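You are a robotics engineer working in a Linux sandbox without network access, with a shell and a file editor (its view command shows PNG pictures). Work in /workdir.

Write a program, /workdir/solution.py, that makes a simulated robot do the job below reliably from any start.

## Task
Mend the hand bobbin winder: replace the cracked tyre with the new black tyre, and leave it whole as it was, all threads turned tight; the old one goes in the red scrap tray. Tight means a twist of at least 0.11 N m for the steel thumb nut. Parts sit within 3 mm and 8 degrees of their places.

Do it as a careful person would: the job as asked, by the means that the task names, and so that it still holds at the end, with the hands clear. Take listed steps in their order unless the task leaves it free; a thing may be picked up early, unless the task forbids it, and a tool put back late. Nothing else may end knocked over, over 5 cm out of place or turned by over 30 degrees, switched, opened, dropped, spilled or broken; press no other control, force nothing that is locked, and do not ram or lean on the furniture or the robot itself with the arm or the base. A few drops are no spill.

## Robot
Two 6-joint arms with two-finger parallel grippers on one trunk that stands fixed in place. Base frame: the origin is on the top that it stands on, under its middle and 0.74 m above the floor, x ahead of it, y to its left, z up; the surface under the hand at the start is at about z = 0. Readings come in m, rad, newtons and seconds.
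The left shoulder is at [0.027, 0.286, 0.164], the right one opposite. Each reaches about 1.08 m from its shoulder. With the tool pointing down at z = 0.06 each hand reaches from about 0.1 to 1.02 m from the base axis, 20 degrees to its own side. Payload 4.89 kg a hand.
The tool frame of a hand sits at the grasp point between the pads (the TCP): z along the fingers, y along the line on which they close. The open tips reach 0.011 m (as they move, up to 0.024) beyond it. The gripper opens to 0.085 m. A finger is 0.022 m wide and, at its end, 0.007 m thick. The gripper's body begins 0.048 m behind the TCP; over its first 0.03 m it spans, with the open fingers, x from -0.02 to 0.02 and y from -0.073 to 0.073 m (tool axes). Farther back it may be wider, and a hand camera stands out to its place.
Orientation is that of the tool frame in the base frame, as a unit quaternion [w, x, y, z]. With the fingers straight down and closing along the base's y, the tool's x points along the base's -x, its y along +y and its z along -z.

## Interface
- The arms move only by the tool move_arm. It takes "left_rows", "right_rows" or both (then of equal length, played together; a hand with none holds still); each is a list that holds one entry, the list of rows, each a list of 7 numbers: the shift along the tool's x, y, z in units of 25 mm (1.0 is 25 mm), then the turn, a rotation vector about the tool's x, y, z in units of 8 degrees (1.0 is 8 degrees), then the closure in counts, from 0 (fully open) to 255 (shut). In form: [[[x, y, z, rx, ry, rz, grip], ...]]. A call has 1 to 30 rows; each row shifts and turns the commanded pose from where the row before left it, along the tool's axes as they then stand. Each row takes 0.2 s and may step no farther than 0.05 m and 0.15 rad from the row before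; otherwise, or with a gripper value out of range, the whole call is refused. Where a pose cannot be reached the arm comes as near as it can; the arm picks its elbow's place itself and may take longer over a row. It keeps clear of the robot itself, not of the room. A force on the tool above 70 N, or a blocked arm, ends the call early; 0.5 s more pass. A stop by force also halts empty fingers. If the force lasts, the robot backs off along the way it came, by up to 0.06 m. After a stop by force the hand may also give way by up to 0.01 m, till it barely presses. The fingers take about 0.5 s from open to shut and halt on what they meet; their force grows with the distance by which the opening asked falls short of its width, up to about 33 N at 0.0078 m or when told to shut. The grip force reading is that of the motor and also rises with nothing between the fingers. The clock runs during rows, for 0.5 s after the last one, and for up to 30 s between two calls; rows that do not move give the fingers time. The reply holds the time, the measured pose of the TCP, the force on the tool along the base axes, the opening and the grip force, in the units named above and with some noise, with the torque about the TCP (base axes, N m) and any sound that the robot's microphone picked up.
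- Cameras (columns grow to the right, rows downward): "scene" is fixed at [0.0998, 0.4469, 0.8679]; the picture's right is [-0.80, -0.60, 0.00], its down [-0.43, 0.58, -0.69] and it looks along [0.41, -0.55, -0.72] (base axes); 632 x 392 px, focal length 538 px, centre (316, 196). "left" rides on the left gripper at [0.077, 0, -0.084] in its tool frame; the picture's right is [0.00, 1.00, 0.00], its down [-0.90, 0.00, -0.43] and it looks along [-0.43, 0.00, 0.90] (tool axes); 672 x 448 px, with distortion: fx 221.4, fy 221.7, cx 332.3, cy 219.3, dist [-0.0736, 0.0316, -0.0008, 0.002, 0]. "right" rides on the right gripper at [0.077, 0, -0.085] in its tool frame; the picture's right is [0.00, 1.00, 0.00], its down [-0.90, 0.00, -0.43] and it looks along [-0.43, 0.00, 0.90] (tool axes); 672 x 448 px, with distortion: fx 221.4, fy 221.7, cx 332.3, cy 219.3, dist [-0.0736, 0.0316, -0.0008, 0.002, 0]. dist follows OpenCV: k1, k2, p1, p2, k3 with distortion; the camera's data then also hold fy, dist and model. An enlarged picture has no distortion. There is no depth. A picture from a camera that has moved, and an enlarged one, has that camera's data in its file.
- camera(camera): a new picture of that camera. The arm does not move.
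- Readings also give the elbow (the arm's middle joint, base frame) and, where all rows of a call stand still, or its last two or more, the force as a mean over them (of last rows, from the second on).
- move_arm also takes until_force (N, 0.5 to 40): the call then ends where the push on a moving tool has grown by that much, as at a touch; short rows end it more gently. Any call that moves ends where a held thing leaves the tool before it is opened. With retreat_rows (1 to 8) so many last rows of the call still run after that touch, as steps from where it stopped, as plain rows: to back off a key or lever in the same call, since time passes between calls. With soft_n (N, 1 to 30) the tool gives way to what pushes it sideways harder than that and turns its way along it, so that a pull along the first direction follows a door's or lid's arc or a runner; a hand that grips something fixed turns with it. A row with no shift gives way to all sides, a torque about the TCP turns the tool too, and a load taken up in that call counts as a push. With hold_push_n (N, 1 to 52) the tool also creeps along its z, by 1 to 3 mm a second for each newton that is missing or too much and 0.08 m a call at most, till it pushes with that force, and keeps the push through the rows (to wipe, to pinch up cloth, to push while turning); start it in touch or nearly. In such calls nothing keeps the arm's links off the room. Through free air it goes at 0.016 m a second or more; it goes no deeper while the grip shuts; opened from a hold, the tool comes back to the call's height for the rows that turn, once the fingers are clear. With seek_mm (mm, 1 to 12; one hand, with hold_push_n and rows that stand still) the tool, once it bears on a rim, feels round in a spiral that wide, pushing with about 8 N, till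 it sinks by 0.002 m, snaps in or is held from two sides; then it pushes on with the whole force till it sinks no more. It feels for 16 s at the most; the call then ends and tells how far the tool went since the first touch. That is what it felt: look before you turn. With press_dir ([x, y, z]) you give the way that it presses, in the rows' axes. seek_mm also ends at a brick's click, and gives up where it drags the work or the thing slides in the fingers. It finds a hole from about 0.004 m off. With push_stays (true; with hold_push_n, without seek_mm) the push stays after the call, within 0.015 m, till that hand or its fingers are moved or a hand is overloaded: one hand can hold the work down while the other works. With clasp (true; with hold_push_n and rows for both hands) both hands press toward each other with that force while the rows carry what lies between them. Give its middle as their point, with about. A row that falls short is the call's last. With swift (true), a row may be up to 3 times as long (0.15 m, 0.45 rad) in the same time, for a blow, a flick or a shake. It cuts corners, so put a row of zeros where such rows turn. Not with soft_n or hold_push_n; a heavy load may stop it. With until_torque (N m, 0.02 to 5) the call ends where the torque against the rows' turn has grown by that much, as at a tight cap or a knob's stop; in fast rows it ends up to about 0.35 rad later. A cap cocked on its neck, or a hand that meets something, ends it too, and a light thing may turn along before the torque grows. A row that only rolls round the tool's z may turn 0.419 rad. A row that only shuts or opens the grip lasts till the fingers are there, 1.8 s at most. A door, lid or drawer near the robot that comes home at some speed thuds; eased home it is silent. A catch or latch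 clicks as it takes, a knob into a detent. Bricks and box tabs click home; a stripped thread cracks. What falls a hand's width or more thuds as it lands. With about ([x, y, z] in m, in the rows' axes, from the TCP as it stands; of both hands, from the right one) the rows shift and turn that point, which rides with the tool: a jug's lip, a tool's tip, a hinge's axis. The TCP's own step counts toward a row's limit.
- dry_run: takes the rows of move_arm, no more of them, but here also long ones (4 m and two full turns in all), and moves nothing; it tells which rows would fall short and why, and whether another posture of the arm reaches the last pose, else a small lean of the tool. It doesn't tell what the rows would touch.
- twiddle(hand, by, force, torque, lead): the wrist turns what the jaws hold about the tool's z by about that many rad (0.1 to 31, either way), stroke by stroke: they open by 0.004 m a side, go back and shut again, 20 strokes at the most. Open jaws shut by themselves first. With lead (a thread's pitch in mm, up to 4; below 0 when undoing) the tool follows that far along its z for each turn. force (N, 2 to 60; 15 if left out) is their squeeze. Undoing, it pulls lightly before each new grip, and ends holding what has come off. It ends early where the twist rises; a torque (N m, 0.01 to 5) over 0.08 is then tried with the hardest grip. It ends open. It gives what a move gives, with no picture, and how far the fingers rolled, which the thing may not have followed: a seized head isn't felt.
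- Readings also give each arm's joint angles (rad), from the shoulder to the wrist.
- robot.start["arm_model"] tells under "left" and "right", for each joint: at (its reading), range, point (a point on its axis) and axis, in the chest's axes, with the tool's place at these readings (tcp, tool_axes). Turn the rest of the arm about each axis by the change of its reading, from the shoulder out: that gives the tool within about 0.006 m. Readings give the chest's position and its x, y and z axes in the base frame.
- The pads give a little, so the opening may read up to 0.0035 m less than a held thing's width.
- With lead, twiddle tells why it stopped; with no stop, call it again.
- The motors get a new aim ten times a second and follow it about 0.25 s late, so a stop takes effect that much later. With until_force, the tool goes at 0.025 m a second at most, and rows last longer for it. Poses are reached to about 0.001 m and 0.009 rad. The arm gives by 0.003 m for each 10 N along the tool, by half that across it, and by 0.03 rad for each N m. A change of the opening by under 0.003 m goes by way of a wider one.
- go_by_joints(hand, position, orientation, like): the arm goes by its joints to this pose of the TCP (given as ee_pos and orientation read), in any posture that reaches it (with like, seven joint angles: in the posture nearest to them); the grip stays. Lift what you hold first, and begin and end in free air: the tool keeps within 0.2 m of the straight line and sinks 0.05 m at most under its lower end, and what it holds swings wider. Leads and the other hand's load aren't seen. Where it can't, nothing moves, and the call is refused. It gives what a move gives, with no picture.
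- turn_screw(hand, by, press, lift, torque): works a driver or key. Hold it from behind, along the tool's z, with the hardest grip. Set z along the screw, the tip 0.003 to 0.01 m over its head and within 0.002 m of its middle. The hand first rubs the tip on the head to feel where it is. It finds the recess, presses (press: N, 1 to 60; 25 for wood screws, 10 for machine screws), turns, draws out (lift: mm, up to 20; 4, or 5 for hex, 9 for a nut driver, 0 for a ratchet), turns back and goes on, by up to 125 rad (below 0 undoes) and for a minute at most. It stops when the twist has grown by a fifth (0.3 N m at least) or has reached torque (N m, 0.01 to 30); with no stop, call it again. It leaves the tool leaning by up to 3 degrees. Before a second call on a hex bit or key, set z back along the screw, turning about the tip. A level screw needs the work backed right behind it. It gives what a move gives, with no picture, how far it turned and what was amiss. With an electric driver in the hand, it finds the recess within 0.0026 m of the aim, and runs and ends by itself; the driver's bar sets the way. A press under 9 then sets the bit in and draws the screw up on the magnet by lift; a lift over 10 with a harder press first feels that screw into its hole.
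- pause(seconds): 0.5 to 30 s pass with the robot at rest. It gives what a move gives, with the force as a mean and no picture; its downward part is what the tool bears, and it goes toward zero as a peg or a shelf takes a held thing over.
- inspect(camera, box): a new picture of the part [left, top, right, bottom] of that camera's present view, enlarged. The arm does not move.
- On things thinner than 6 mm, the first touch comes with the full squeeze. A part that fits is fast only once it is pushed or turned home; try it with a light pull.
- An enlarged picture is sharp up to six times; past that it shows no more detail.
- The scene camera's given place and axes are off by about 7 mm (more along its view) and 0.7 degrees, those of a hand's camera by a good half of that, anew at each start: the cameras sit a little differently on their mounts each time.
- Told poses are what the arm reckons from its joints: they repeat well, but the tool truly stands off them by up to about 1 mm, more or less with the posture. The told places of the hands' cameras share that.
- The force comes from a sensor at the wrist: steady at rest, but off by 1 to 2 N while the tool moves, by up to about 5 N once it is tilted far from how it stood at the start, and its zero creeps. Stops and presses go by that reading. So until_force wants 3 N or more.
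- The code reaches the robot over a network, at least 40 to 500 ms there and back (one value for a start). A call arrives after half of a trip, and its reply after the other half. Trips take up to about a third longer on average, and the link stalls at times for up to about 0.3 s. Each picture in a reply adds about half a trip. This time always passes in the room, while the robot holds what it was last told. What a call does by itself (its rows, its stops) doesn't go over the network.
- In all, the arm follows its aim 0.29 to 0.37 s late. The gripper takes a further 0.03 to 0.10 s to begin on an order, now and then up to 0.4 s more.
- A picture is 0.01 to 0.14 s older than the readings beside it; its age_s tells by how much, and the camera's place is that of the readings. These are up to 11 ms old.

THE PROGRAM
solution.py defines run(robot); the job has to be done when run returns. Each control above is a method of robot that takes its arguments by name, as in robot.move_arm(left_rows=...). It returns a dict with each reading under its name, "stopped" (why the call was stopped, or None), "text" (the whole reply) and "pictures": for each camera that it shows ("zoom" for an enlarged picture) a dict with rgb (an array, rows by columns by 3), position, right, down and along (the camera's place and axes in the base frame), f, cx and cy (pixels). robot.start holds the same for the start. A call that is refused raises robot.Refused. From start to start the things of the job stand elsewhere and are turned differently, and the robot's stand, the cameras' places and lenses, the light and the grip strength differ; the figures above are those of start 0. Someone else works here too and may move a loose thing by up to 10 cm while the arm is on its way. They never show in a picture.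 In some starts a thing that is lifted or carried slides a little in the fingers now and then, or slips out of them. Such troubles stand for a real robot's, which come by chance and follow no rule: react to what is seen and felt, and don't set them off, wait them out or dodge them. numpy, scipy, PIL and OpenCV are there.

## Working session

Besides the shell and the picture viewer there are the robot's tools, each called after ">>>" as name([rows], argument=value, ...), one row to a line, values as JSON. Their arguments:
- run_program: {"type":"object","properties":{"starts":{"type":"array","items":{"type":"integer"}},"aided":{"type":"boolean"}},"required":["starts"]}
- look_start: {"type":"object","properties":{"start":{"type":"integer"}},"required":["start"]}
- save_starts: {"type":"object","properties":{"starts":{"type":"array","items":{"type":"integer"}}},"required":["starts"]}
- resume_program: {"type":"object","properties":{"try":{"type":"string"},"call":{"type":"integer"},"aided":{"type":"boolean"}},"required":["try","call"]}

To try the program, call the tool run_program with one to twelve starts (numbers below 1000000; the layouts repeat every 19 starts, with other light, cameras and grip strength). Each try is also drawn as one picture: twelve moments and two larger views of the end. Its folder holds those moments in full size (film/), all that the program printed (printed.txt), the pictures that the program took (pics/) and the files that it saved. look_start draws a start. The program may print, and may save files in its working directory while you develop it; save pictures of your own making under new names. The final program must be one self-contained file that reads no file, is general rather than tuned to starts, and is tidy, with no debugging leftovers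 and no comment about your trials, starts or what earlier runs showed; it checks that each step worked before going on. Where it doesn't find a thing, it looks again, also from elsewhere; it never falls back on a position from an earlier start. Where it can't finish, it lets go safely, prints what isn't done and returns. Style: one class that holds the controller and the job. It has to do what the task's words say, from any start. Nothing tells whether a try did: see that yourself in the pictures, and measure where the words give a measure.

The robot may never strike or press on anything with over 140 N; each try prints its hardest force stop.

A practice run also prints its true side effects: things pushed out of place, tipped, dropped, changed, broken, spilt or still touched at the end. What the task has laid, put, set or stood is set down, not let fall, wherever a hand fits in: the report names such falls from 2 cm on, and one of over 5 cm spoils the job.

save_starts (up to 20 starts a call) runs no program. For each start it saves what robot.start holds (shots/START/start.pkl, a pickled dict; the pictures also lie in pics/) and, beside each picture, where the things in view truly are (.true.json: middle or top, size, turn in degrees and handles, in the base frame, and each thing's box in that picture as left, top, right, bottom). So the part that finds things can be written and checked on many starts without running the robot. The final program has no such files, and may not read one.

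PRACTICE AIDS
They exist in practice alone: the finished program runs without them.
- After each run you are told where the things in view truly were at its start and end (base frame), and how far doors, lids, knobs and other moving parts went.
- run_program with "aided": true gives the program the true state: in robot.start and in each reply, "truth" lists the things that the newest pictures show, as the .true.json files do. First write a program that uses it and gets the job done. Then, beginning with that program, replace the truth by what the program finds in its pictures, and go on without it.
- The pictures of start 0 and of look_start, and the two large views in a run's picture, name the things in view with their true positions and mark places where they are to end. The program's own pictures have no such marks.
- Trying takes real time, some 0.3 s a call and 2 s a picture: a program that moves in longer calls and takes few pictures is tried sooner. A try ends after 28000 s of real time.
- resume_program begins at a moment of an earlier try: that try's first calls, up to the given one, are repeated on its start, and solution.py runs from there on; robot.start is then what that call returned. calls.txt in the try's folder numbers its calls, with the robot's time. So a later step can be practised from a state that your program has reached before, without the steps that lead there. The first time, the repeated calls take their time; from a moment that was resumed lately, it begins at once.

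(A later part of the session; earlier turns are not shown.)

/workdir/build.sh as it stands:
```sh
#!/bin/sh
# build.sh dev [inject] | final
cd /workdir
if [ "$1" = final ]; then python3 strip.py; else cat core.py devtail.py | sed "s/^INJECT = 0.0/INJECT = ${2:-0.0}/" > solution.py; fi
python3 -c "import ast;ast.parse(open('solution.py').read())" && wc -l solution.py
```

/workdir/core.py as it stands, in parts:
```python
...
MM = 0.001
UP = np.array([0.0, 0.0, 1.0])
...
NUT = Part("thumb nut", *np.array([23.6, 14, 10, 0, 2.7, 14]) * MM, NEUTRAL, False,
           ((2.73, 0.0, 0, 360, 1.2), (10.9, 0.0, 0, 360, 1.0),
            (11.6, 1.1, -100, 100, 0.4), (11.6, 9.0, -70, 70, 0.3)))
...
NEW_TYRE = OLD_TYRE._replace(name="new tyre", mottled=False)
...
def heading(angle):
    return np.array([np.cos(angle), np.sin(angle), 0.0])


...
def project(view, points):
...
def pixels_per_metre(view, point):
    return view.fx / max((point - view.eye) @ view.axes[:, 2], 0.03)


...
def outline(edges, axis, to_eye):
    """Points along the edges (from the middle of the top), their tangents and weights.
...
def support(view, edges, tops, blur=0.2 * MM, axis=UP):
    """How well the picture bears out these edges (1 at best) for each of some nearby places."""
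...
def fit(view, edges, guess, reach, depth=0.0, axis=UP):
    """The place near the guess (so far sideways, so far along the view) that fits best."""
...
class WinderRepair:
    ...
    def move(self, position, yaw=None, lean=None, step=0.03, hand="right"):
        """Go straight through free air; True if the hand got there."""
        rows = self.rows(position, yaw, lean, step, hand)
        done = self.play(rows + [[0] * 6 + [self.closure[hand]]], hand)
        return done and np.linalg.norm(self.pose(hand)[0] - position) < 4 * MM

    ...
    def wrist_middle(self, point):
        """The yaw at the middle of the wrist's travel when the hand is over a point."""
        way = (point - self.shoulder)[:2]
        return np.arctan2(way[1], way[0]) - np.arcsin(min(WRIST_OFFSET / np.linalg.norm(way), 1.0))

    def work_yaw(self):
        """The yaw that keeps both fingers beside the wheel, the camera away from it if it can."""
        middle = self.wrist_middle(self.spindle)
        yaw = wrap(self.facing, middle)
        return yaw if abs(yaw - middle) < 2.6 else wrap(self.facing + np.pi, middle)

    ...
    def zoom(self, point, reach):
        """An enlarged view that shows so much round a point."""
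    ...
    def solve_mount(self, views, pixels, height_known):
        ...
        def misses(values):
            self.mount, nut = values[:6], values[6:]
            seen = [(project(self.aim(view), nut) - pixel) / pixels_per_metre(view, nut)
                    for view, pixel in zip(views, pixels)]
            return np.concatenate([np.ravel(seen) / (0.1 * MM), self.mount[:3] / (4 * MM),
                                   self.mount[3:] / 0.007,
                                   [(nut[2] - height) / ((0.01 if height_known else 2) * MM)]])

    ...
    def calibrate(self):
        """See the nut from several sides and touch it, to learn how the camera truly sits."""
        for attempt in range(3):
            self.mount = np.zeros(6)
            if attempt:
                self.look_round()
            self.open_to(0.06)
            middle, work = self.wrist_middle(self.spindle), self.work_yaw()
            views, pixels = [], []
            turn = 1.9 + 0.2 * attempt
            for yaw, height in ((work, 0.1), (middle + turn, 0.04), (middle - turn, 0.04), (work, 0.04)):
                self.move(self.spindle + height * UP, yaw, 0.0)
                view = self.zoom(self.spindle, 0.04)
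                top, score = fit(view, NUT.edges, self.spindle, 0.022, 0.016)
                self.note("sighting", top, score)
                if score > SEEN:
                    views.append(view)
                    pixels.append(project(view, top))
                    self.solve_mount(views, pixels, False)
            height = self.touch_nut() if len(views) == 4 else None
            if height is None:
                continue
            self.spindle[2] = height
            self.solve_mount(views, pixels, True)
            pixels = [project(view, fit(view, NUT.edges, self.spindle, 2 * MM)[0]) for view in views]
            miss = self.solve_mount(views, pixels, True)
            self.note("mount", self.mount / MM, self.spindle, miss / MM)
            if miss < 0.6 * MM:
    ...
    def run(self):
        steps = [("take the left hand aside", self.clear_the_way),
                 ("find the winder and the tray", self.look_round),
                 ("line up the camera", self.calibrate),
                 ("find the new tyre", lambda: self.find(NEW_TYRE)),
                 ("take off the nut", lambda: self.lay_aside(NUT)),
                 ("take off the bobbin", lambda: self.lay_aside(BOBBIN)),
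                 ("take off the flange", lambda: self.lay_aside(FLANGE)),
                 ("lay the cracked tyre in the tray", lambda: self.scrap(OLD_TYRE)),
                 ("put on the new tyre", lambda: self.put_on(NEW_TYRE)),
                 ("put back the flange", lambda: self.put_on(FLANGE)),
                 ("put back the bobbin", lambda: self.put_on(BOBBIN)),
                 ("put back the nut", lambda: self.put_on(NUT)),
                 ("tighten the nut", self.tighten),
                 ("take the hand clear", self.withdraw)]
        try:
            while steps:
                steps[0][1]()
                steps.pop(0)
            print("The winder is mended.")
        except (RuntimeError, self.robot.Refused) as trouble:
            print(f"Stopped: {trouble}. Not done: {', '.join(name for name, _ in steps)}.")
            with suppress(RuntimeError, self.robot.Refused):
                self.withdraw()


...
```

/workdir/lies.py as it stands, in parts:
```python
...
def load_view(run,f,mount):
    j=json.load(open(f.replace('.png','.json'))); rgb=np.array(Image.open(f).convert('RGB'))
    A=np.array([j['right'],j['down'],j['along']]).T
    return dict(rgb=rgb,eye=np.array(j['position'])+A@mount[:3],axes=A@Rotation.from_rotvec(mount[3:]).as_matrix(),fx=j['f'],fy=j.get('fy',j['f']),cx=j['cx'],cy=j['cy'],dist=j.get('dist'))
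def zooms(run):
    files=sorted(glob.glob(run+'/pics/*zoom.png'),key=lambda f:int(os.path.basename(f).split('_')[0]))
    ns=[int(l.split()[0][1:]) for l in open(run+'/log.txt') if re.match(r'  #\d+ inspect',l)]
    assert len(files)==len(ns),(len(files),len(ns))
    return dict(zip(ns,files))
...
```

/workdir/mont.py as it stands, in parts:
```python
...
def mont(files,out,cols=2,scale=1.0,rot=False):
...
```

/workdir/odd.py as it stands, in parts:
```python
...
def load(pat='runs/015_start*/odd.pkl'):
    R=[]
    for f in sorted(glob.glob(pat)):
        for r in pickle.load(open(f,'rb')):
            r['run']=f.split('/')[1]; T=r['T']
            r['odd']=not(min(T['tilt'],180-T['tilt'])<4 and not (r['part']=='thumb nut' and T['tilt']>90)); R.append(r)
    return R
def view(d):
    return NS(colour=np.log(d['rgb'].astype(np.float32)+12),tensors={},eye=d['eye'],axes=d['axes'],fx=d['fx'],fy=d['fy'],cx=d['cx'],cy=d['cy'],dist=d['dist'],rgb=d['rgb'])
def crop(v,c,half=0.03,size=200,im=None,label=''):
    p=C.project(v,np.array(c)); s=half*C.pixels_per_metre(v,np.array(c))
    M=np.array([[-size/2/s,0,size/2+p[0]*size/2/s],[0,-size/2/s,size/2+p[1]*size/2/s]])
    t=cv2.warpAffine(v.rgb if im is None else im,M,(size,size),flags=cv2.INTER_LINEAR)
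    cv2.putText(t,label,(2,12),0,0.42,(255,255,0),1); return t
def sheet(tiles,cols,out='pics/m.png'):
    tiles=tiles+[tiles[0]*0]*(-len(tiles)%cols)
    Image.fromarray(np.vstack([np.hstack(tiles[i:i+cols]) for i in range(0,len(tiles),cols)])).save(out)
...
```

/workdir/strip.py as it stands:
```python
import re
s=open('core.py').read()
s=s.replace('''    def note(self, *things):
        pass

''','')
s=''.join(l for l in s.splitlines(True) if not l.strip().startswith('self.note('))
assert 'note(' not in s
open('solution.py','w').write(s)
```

```bash
cd /workdir && ls runs/018_start40/pics | head -80 | tr '\n' ' '; cat mont.py; cat lies.py | head -50; cat odd.py | head -60
```

```text
000_left.json 000_left.png 000_right.json 000_right.png 000_scene.json 000_scene.png 007_right.json 007_right.png 008_zoom.json 008_zoom.png 013_zoom.json 013_zoom.png 015_zoom.json 015_zoom.png 019_zoom.json 019_zoom.png 022_zoom.json 022_zoom.png 032_zoom.json 032_zoom.png 033_zoom.json 033_zoom.png 035_zoom.json 035_zoom.png 040_zoom.json 040_zoom.png 045_zoom.json 045_zoom.png 049_zoom.json 049_zoom.png 053_zoom.json 053_zoom.png 059_zoom.json 059_zoom.png 062_zoom.json 062_zoom.png 070_zoom.json 070_zoom.png 091_zoom.json 091_zoom.png 094_zoom.json 094_zoom.png 106_zoom.json 106_zoom.png 109_zoom.json 109_zoom.png 110_zoom.json 110_zoom.png 112_zoom.json 112_zoom.png 116_zoom.json 116_zoom.png 130_zoom.json 130_zoom.png 135_zoom.json 135_zoom.png 149_zoom.json 149_zoom.png 153_zoom.json 153_zoom.png 161_right.json 161_right.png 164_zoom.json 164_zoom.png 167_zoom.json 167_zoom.png 168_zoom.json 168_zoom.png 169_zoom.json 169_zoom.png 174_zoom.json 174_zoom.png 178_zoom.json 178_zoom.png 181_zoom.json 181_zoom.png 184_zoom.json 184_zoom.png 189_zoom.json 189_zoom.png import sys,glob
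from PIL import Image,ImageDraw
def mont(files,out,cols=2,scale=1.0,rot=False):
    ims=[Image.open(f).convert('RGB') for f in files]
    w,h=int(672*scale),int(448*scale)
    W=Image.new('RGB',(w*cols,h*((len(ims)+cols-1)//cols)))
    for i,(im,f) in enumerate(zip(ims,files)):
        im.thumbnail((w,h))
        if rot: im=im.rotate(180)
        ImageDraw.Draw(im).text((3,3),f.split('/')[-1],fill=(255,255,0))
        W.paste(im,(w*(i%cols),h*(i//cols)))
    W.save(out)
if __name__=='__main__':
    a=sys.argv[1:]
    mont(a[3:],'pics/m.png',int(a[0]),float(a[1]),a[2]=='r')
import pickle,glob,json,re,ast,numpy as np,cv2,os
from types import SimpleNamespace as NS
from scipy.spatial.transform import Rotation
from PIL import Image
import core as C
from odd import PARTS
TN={'thumb nut':'nut','bobbin':'teal bobbin','flange':'brass flange','cracked tyre':'cracked tyre','new tyre':'black tyre'}
def load_view(run,f,mount):
    j=json.load(open(f.replace('.png','.json'))); rgb=np.array(Image.open(f).convert('RGB'))
    A=np.array([j['right'],j['down'],j['along']]).T
    return dict(rgb=rgb,eye=np.array(j['position'])+A@mount[:3],axes=A@Rotation.from_rotvec(mount[3:]).as_matrix(),fx=j['f'],fy=j.get('fy',j['f']),cx=j['cx'],cy=j['cy'],dist=j.get('dist'))
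def zooms(run):
    files=sorted(glob.glob(run+'/pics/*zoom.png'),key=lambda f:int(os.path.basename(f).split('_')[0]))
    ns=[int(l.split()[0][1:]) for l in open(run+'/log.txt') if re.match(r'  #\d+ inspect',l)]
    assert len(files)==len(ns),(len(files),len(ns))
    return dict(zip(ns,files))
def collect(run):
    S=pickle.load(open(run+'/states.pkl','rb')); Z=zooms(run); last=[]; out=[]; truth={}
    for l in open(run+'/log.txt'):
        if re.match(r'  #\d+ (inspect|camera)',l):
            if 'inspect' in l: last.append(int(l.split()[0][1:]))
            for k,v in TN.items():
                m=re.search(re.escape(v)+r'(\[[^\]]*\])/(\d+)',l)
                if m: truth[k]=(np.array(ast.literal_eval(m.group(1))),int(m.group(2)))
        m=re.match(r'(\d+)s lie (\D+) (\[.*?\]) (\[.*?\]) (\S+)',l)
        if m:
            st=S[last[-1]]; mid=np.array(ast.literal_eval(m.group(3)))
            out.append(dict(run=run,t=int(m.group(1)),part=m.group(2),middle=mid,axis=C.unit(np.array(ast.literal_eval(m.group(4)))),score=float(m.group(5)),state=st,
                files=[Z[n] for n in last[-3:]],truth=truth[m.group(2)],true=np.linalg.norm(truth[m.group(2)][0]-mid)<0.005))
    return out
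if __name__=='__main__':
    L=[]
    for run in sorted(glob.glob('runs/016_start*')):
        try: L+=collect(run)
        except Exception as e: print(run,repr(e))
    pickle.dump(L,open('lies.pkl','wb')); print(len(L),sum(l['true'] for l in L))
import pickle,glob,numpy as np,cv2
from types import SimpleNamespace as NS
from PIL import Image
import core as C
PARTS={p.name:p for p in (C.NUT,C.BOBBIN,C.FLANGE,C.OLD_TYRE,C.NEW_TYRE)}
def load(pat='runs/015_start*/odd.pkl'):
    R=[]
    for f in sorted(glob.glob(pat)):
        for r in pickle.load(open(f,'rb')):
            r['run']=f.split('/')[1]; T=r['T']
            r['odd']=not(min(T['tilt'],180-T['tilt'])<4 and not (r['part']=='thumb nut' and T['tilt']>90)); R.append(r)
    return R
def view(d):
    return NS(colour=np.log(d['rgb'].astype(np.float32)+12),tensors={},eye=d['eye'],axes=d['axes'],fx=d['fx'],fy=d['fy'],cx=d['cx'],cy=d['cy'],dist=d['dist'],rgb=d['rgb'])
def crop(v,c,half=0.03,size=200,im=None,label=''):
    p=C.project(v,np.array(c)); s=half*C.pixels_per_metre(v,np.array(c))
    M=np.array([[-size/2/s,0,size/2+p[0]*size/2/s],[0,-size/2/s,size/2+p[1]*size/2/s]])
    t=cv2.warpAffine(v.rgb if im is None else im,M,(size,size),flags=cv2.INTER_LINEAR)
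    cv2.putText(t,label,(2,12),0,0.42,(255,255,0),1); return t
def sheet(tiles,cols,out='pics/m.png'):
    tiles=tiles+[tiles[0]*0]*(-len(tiles)%cols)
    Image.fromarray(np.vstack([np.hstack(tiles[i:i+cols]) for i in range(0,len(tiles),cols)])).save(out)
if __name__=='__main__':
    import sys
    R=load(); tiles=[]
    for i,r in enumerate(R):
        if r['odd'] and any(k in r['part'] for k in sys.argv[1:]):
            vs=[view(d) for d in r['views']]
            t=[crop(v,r['T']['centre'],label=f"{i} t{r['T']['tilt']}") for v in vs][:3]
            tiles+=t+[t[0]*0]*(3-len(t)) if t else []
    sheet(tiles,6); print(len(R))
```

```bash
cd /workdir && python3 - <<'E'
from lies import zooms
from mont import mont
Z=zooms('runs/018_start40'); Z2=zooms('runs/018_start2')
import re
k=[l for l in open('runs/018_start2/log.txt')]
for i,l in enumerate(k):
    if 'spindle [pulley new tyre]' in l: print(k[i-2][:30],l)
mont([Z[178],Z[199],Z[208],Z[210]],'pics/m.png',2,1.0)
E
```

```text
  #119 inspect black tyre[0.32 405s spindle [pulley new tyre] [0.3219, 0.0637, 0.0802] 0.095 0.000

  #121 inspect black tyre[0.32 407s spindle [pulley new tyre] [0.3218, 0.0632, 0.0802] 0.091 0.000

  #203 inspect black tyre[0.30 552s spindle [pulley new tyre] [0.3218, 0.0632, 0.0802] 0.077 0.000

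  #205 inspect black tyre[0.30 554s spindle [pulley new tyre] [0.3218, 0.0633, 0.0802] 0.064 0.000

  #230 inspect black tyre[0.32 604s spindle [pulley new tyre] [0.3219, 0.0636, 0.0802] 0.457 0.000

  #241 inspect black tyre[0.32 625s spindle [pulley new tyre] [0.3219, 0.0636, 0.0802] 0.529 0.000

  #248 move_arm t=639.3 n=2 p= 639s spindle [pulley new tyre] [0.3229, 0.0567, 0.0802] 0.151 0.000
```

View /workdir/pics/m.png

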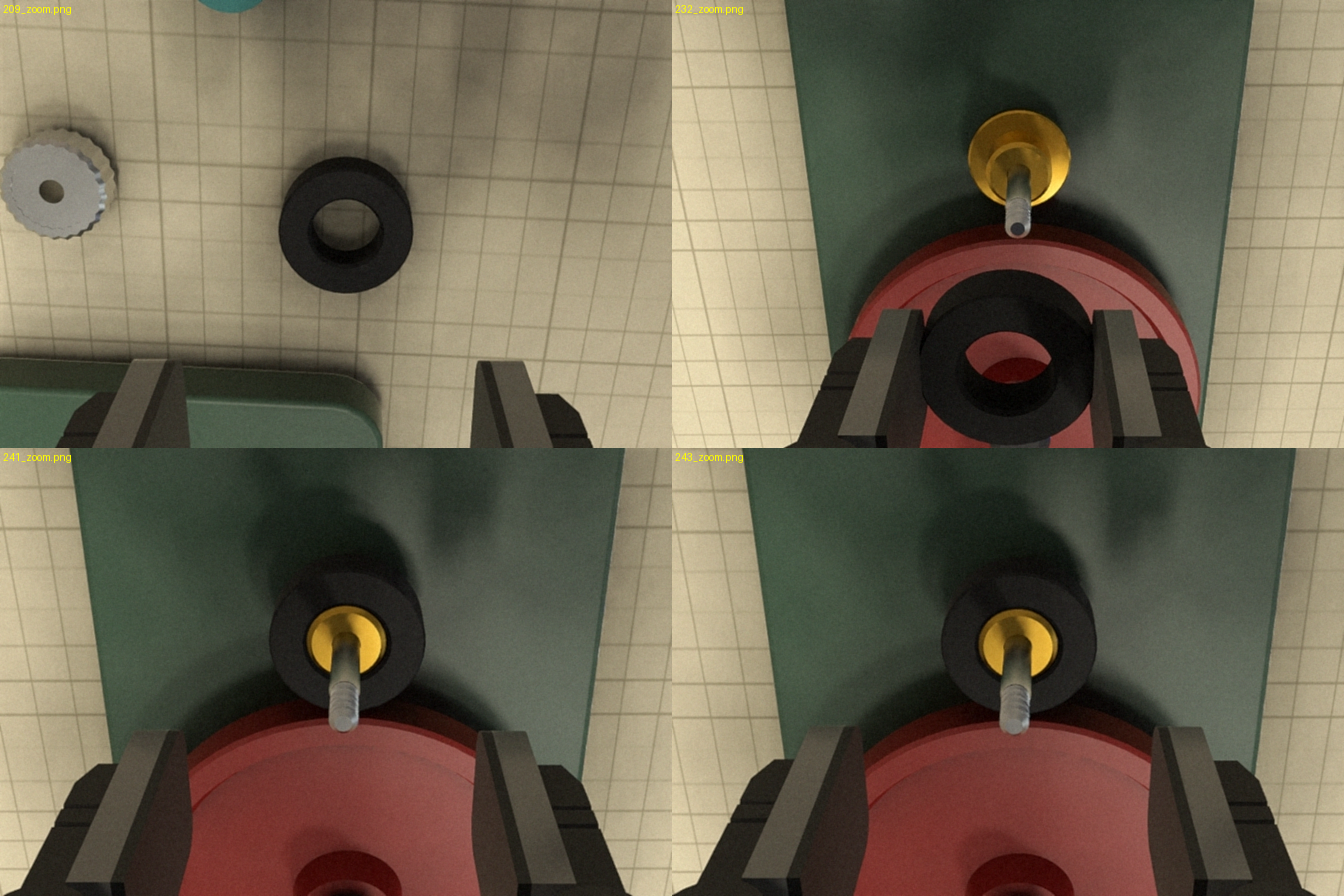

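```bash
cd /workdir && grep -v "^  #" runs/018_start40/log.txt | head -24 | cut -c1-170; cat > t31.py <<'E'
from lies import *
from odd import view,crop,sheet
run='runs/018_start40'; Z=zooms(run); S=pickle.load(open(run+'/states.pkl','rb'))
def draw(v,edges,top,half=0.025,size=440,label=''):
    t=crop(v,top,half,size,label=label); t=np.uint8(255*(t/255.)**0.6).copy()
    p0=C.project(v,np.array(top)); s=half*C.pixels_per_metre(v,np.array(top))
    pts,_,_=C.outline(edges,C.UP,v.eye-top)
    for q in C.project(v,top+pts):
        u=size/2-(q-p0)*size/2/s; cv2.circle(t,(int(round(u[0])),int(round(u[1]))),1,(0,255,0),-1)
    return t
if __name__=='__main__':
    tiles=[]
    for n,top in ((178,[0.2783,-0.0383,0.0195]),(208,[0.3235,0.0629,0.045]),(173,[0.3465,0.3408,0.0235])):
        v=view(load_view(run,Z[n],S[n]['mount'])); top=np.array(top)
        tiles.append(draw(v,C.NEW_TYRE.edges,top,label=str(n)))
        print(n,[round(float(C.support(v,(e,),top)[0]),2) for e in C.NEW_TYRE.edges])
        for r in (15,15.4,15.7,16,16.3):
            E=tuple((r,*e[1:]) if e[0]==16 else e for e in C.NEW_TYRE.edges)
            print('  r',r,[round(float(C.fit(v,E,top+dz*C.MM*C.UP,0.004)[1]),2) for dz in (-3,-2,-1,0,1,2)])
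    sheet(tiles,3)
E
python3 t31.py
```

```text
13s winder [0.3225, 0.1223, 0.0] [0.3222, 0.055, 0.0795] 0.530
20s sighting [0.3281, 0.0617, 0.074] 0.589
25s sighting [0.3268, 0.0665, 0.0727] 0.413
34s sighting [0.3228, 0.0634, 0.0792] 0.315
40s sighting [0.3239, 0.0631, 0.0779] 0.459
50s mount [3.8, 5.65, -4.42, 7.87, 1.78, -0.7] [0.324, 0.0632, 0.08] 0.085
57s sightings new tyre [[0.770 [0.278, -0.036, 0.019]] [0.760 [0.278, -0.036, 0.019]] [0.350 [0.323, 0.063, 0.038]] [0.280 [0.325, 0.133, 0.052]]]
57s bearing new tyre [0.278, -0.036, 0.0195] [0.0, 0.0, 1.0] 1.619 0.000 0.000 0.000
67s part new tyre [0.2782, -0.0382, 0.0195] 0.402
70s bearing new tyre [0.278, -0.036, 0.1] [0.0, 0.0, 1.0] -0.127 0.000 0.007 0.004
74s bearing new tyre [0.278, -0.036, 0.1] [0.0, 0.0, 1.0] 1.619 0.000 0.004 0.004
79s bearing new tyre [0.278, -0.036, 0.1] [0.0, 0.0, 1.0] 3.189 0.000 0.005 0.002
84s colour new tyre [-0.028599999845027924, 0.07360000163316727] 0.038
84s colour new tyre [-0.030899999663233757, 0.07370000332593918] 0.026
84s colour new tyre [-0.02979999966919422, 0.07919999957084656] 0.034
84s lie new tyre [0.2776, -0.038, 0.0137] [-0.01, 0.04, 1.0] 0.435 0.415 3
84s bearing new tyre [0.2776, -0.038, 0.0187] [0.0, 0.0, 1.0] 1.616 0.000 0.000 0.000
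95s part new tyre [0.2783, -0.0382, 0.0195] 0.408
95s colour new tyre [-0.029200000688433647, 0.07509999722242355] 0.027
100s spindle [pulley cracked tyre flange bobbin] [0.3239, 0.0638, 0.08] 0.212 0.000
100s spindle [pulley cracked tyre flange bobbin thumb nut] [0.324, 0.0634, 0.08] 0.359 0.000
100s spindle [pulley cracked tyre flange bobbin thumb nut] [0.3239, 0.0616, 0.08] 0.328 2.500
100s spindle [pulley cracked tyre flange bobbin thumb nut] [0.3238, 0.0602, 0.08] 0.308 5.000
111s gauge [0.3239, 0.0633, 0.08] 0.410 0.000
178 [0.61, 0.26, 0.41, 0.24]
  r 15 [0.35, 0.36, 0.38, 0.42, 0.49, 0.58]
  r 15.4 [0.58, 0.67, 0.73, 0.77, 0.76, 0.73]
  r 15.7 [0.78, 0.77, 0.72, 0.65, 0.55, 0.46]
  r 16 [0.62, 0.54, 0.45, 0.41, 0.38, 0.36]
  r 16.3 [0.4, 0.36, 0.35, 0.33, 0.33, 0.34]
208 [0.03, 0.13, 0.57, 0.28]
  r 15 [0.25, 0.28, 0.28, 0.29, 0.32, 0.34]
  r 15.4 [0.33, 0.36, 0.37, 0.37, 0.37, 0.35]
  r 15.7 [0.4, 0.4, 0.37, 0.33, 0.28, 0.25]
  r 16 [0.36, 0.3, 0.26, 0.24, 0.22, 0.2]
  r 16.3 [0.25, 0.23, 0.22, 0.2, 0.16, 0.15]
173 [0.15, 0.42, 0.26, 0.13]
  r 15 [0.25, 0.27, 0.32, 0.37, 0.39, 0.42]
  r 15.4 [0.39, 0.43, 0.47, 0.49, 0.46, 0.39]
  r 15.7 [0.51, 0.5, 0.44, 0.37, 0.32, 0.29]
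  r 16 [0.39, 0.33, 0.29, 0.26, 0.26, 0.25]
  r 16.3 [0.27, 0.26, 0.26, 0.24, 0.23, 0.23]
```

```bash
cd /workdir && python3 - <<'E'
s=open('core.py').read()
old=s[s.index("            middle, work = self.wrist_middle(self.spindle), self.work_yaw()\n            views, pixels = [], []"):s.index("                view = self.zoom(self.spindle, 0.04)\n                top, score = fit(view, NUT.edges, self.spindle, 0.022")]
new='''            middle, work = self.wrist_middle(self.spindle), self.work_yaw()
            turn, views, pixels = 1.9 + 0.2 * attempt, [], []
            stands = ((work, 0.1, 0.0), (middle + turn, 0.04, 0.0), (middle - turn, 0.04, 0.0),
                      (work, 0.04, 0.06), (work, 0.04, -0.06), (work, 0.04, 0.0))
            for yaw, height, aside in stands:
                self.move(self.spindle + height * UP + aside * heading(yaw + np.pi / 2), yaw, 0.0)
'''
s=s.replace(old,new)
s=s.replace("if len(views) == 4 else None","if len(views) == len(stands) else None")
s=s.replace("self.mount[:3] / (4 * MM),","self.mount[:3] / (4, 4, 8) / MM,")
open('core.py','w').write(s)
E
./build.sh dev; python3 - <<'E'
s=open('/workdir/solution.py').read()
a=s.index('                 ("take off the nut"'); b=s.index('                 ("take the hand clear"')
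open('/workdir/solution.py','w').write(s[:a]+s[b:])
E
grep -n "def calibrate" -A36 core.py
```

```text
1241 solution.py
693:    def calibrate(self):
694-        """See the nut from several sides and touch it, to learn how the camera truly sits."""
695-        for attempt in range(3):
696-            self.mount = np.zeros(6)
697-            if attempt:
698-                self.look_round()
699-            self.open_to(0.06)
700-            middle, work = self.wrist_middle(self.spindle), self.work_yaw()
701-            turn, views, pixels = 1.9 + 0.2 * attempt, [], []
702-            stands = ((work, 0.1, 0.0), (middle + turn, 0.04, 0.0), (middle - turn, 0.04, 0.0),
703-                      (work, 0.04, 0.06), (work, 0.04, -0.06), (work, 0.04, 0.0))
704-            for yaw, height, aside in stands:
705-                self.move(self.spindle + height * UP + aside * heading(yaw + np.pi / 2), yaw, 0.0)
706-                view = self.zoom(self.spindle, 0.04)
707-                top, score = fit(view, NUT.edges, self.spindle, 0.022, 0.016)
708-                self.note("sighting", top, score)
709-                if score > SEEN:
710-                    views.append(view)
711-                    pixels.append(project(view, top))
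712-                    self.solve_mount(views, pixels, False)
713-            height = self.touch_nut() if len(views) == len(stands) else None
714-            if height is None:
715-                continue
716-            self.spindle[2] = height
717-            self.solve_mount(views, pixels, True)
718-            pixels = [project(view, fit(view, NUT.edges, self.spindle, 2 * MM)[0]) for view in views]
719-            miss = self.solve_mount(views, pixels, True)
720-            self.note("mount", self.mount / MM, self.spindle, miss / MM)
721-            if miss < 0.6 * MM:
722-                self.spot_board(self.aim(self.overview))
723-                self.spot_tray(self.overview)
724-                return
725-        raise RuntimeError("the hand's camera could not be lined up on the nut")
726-
727-    # ---- The spindle
728-
729-    def stack_edges(self, stack, rise=0.0):
```

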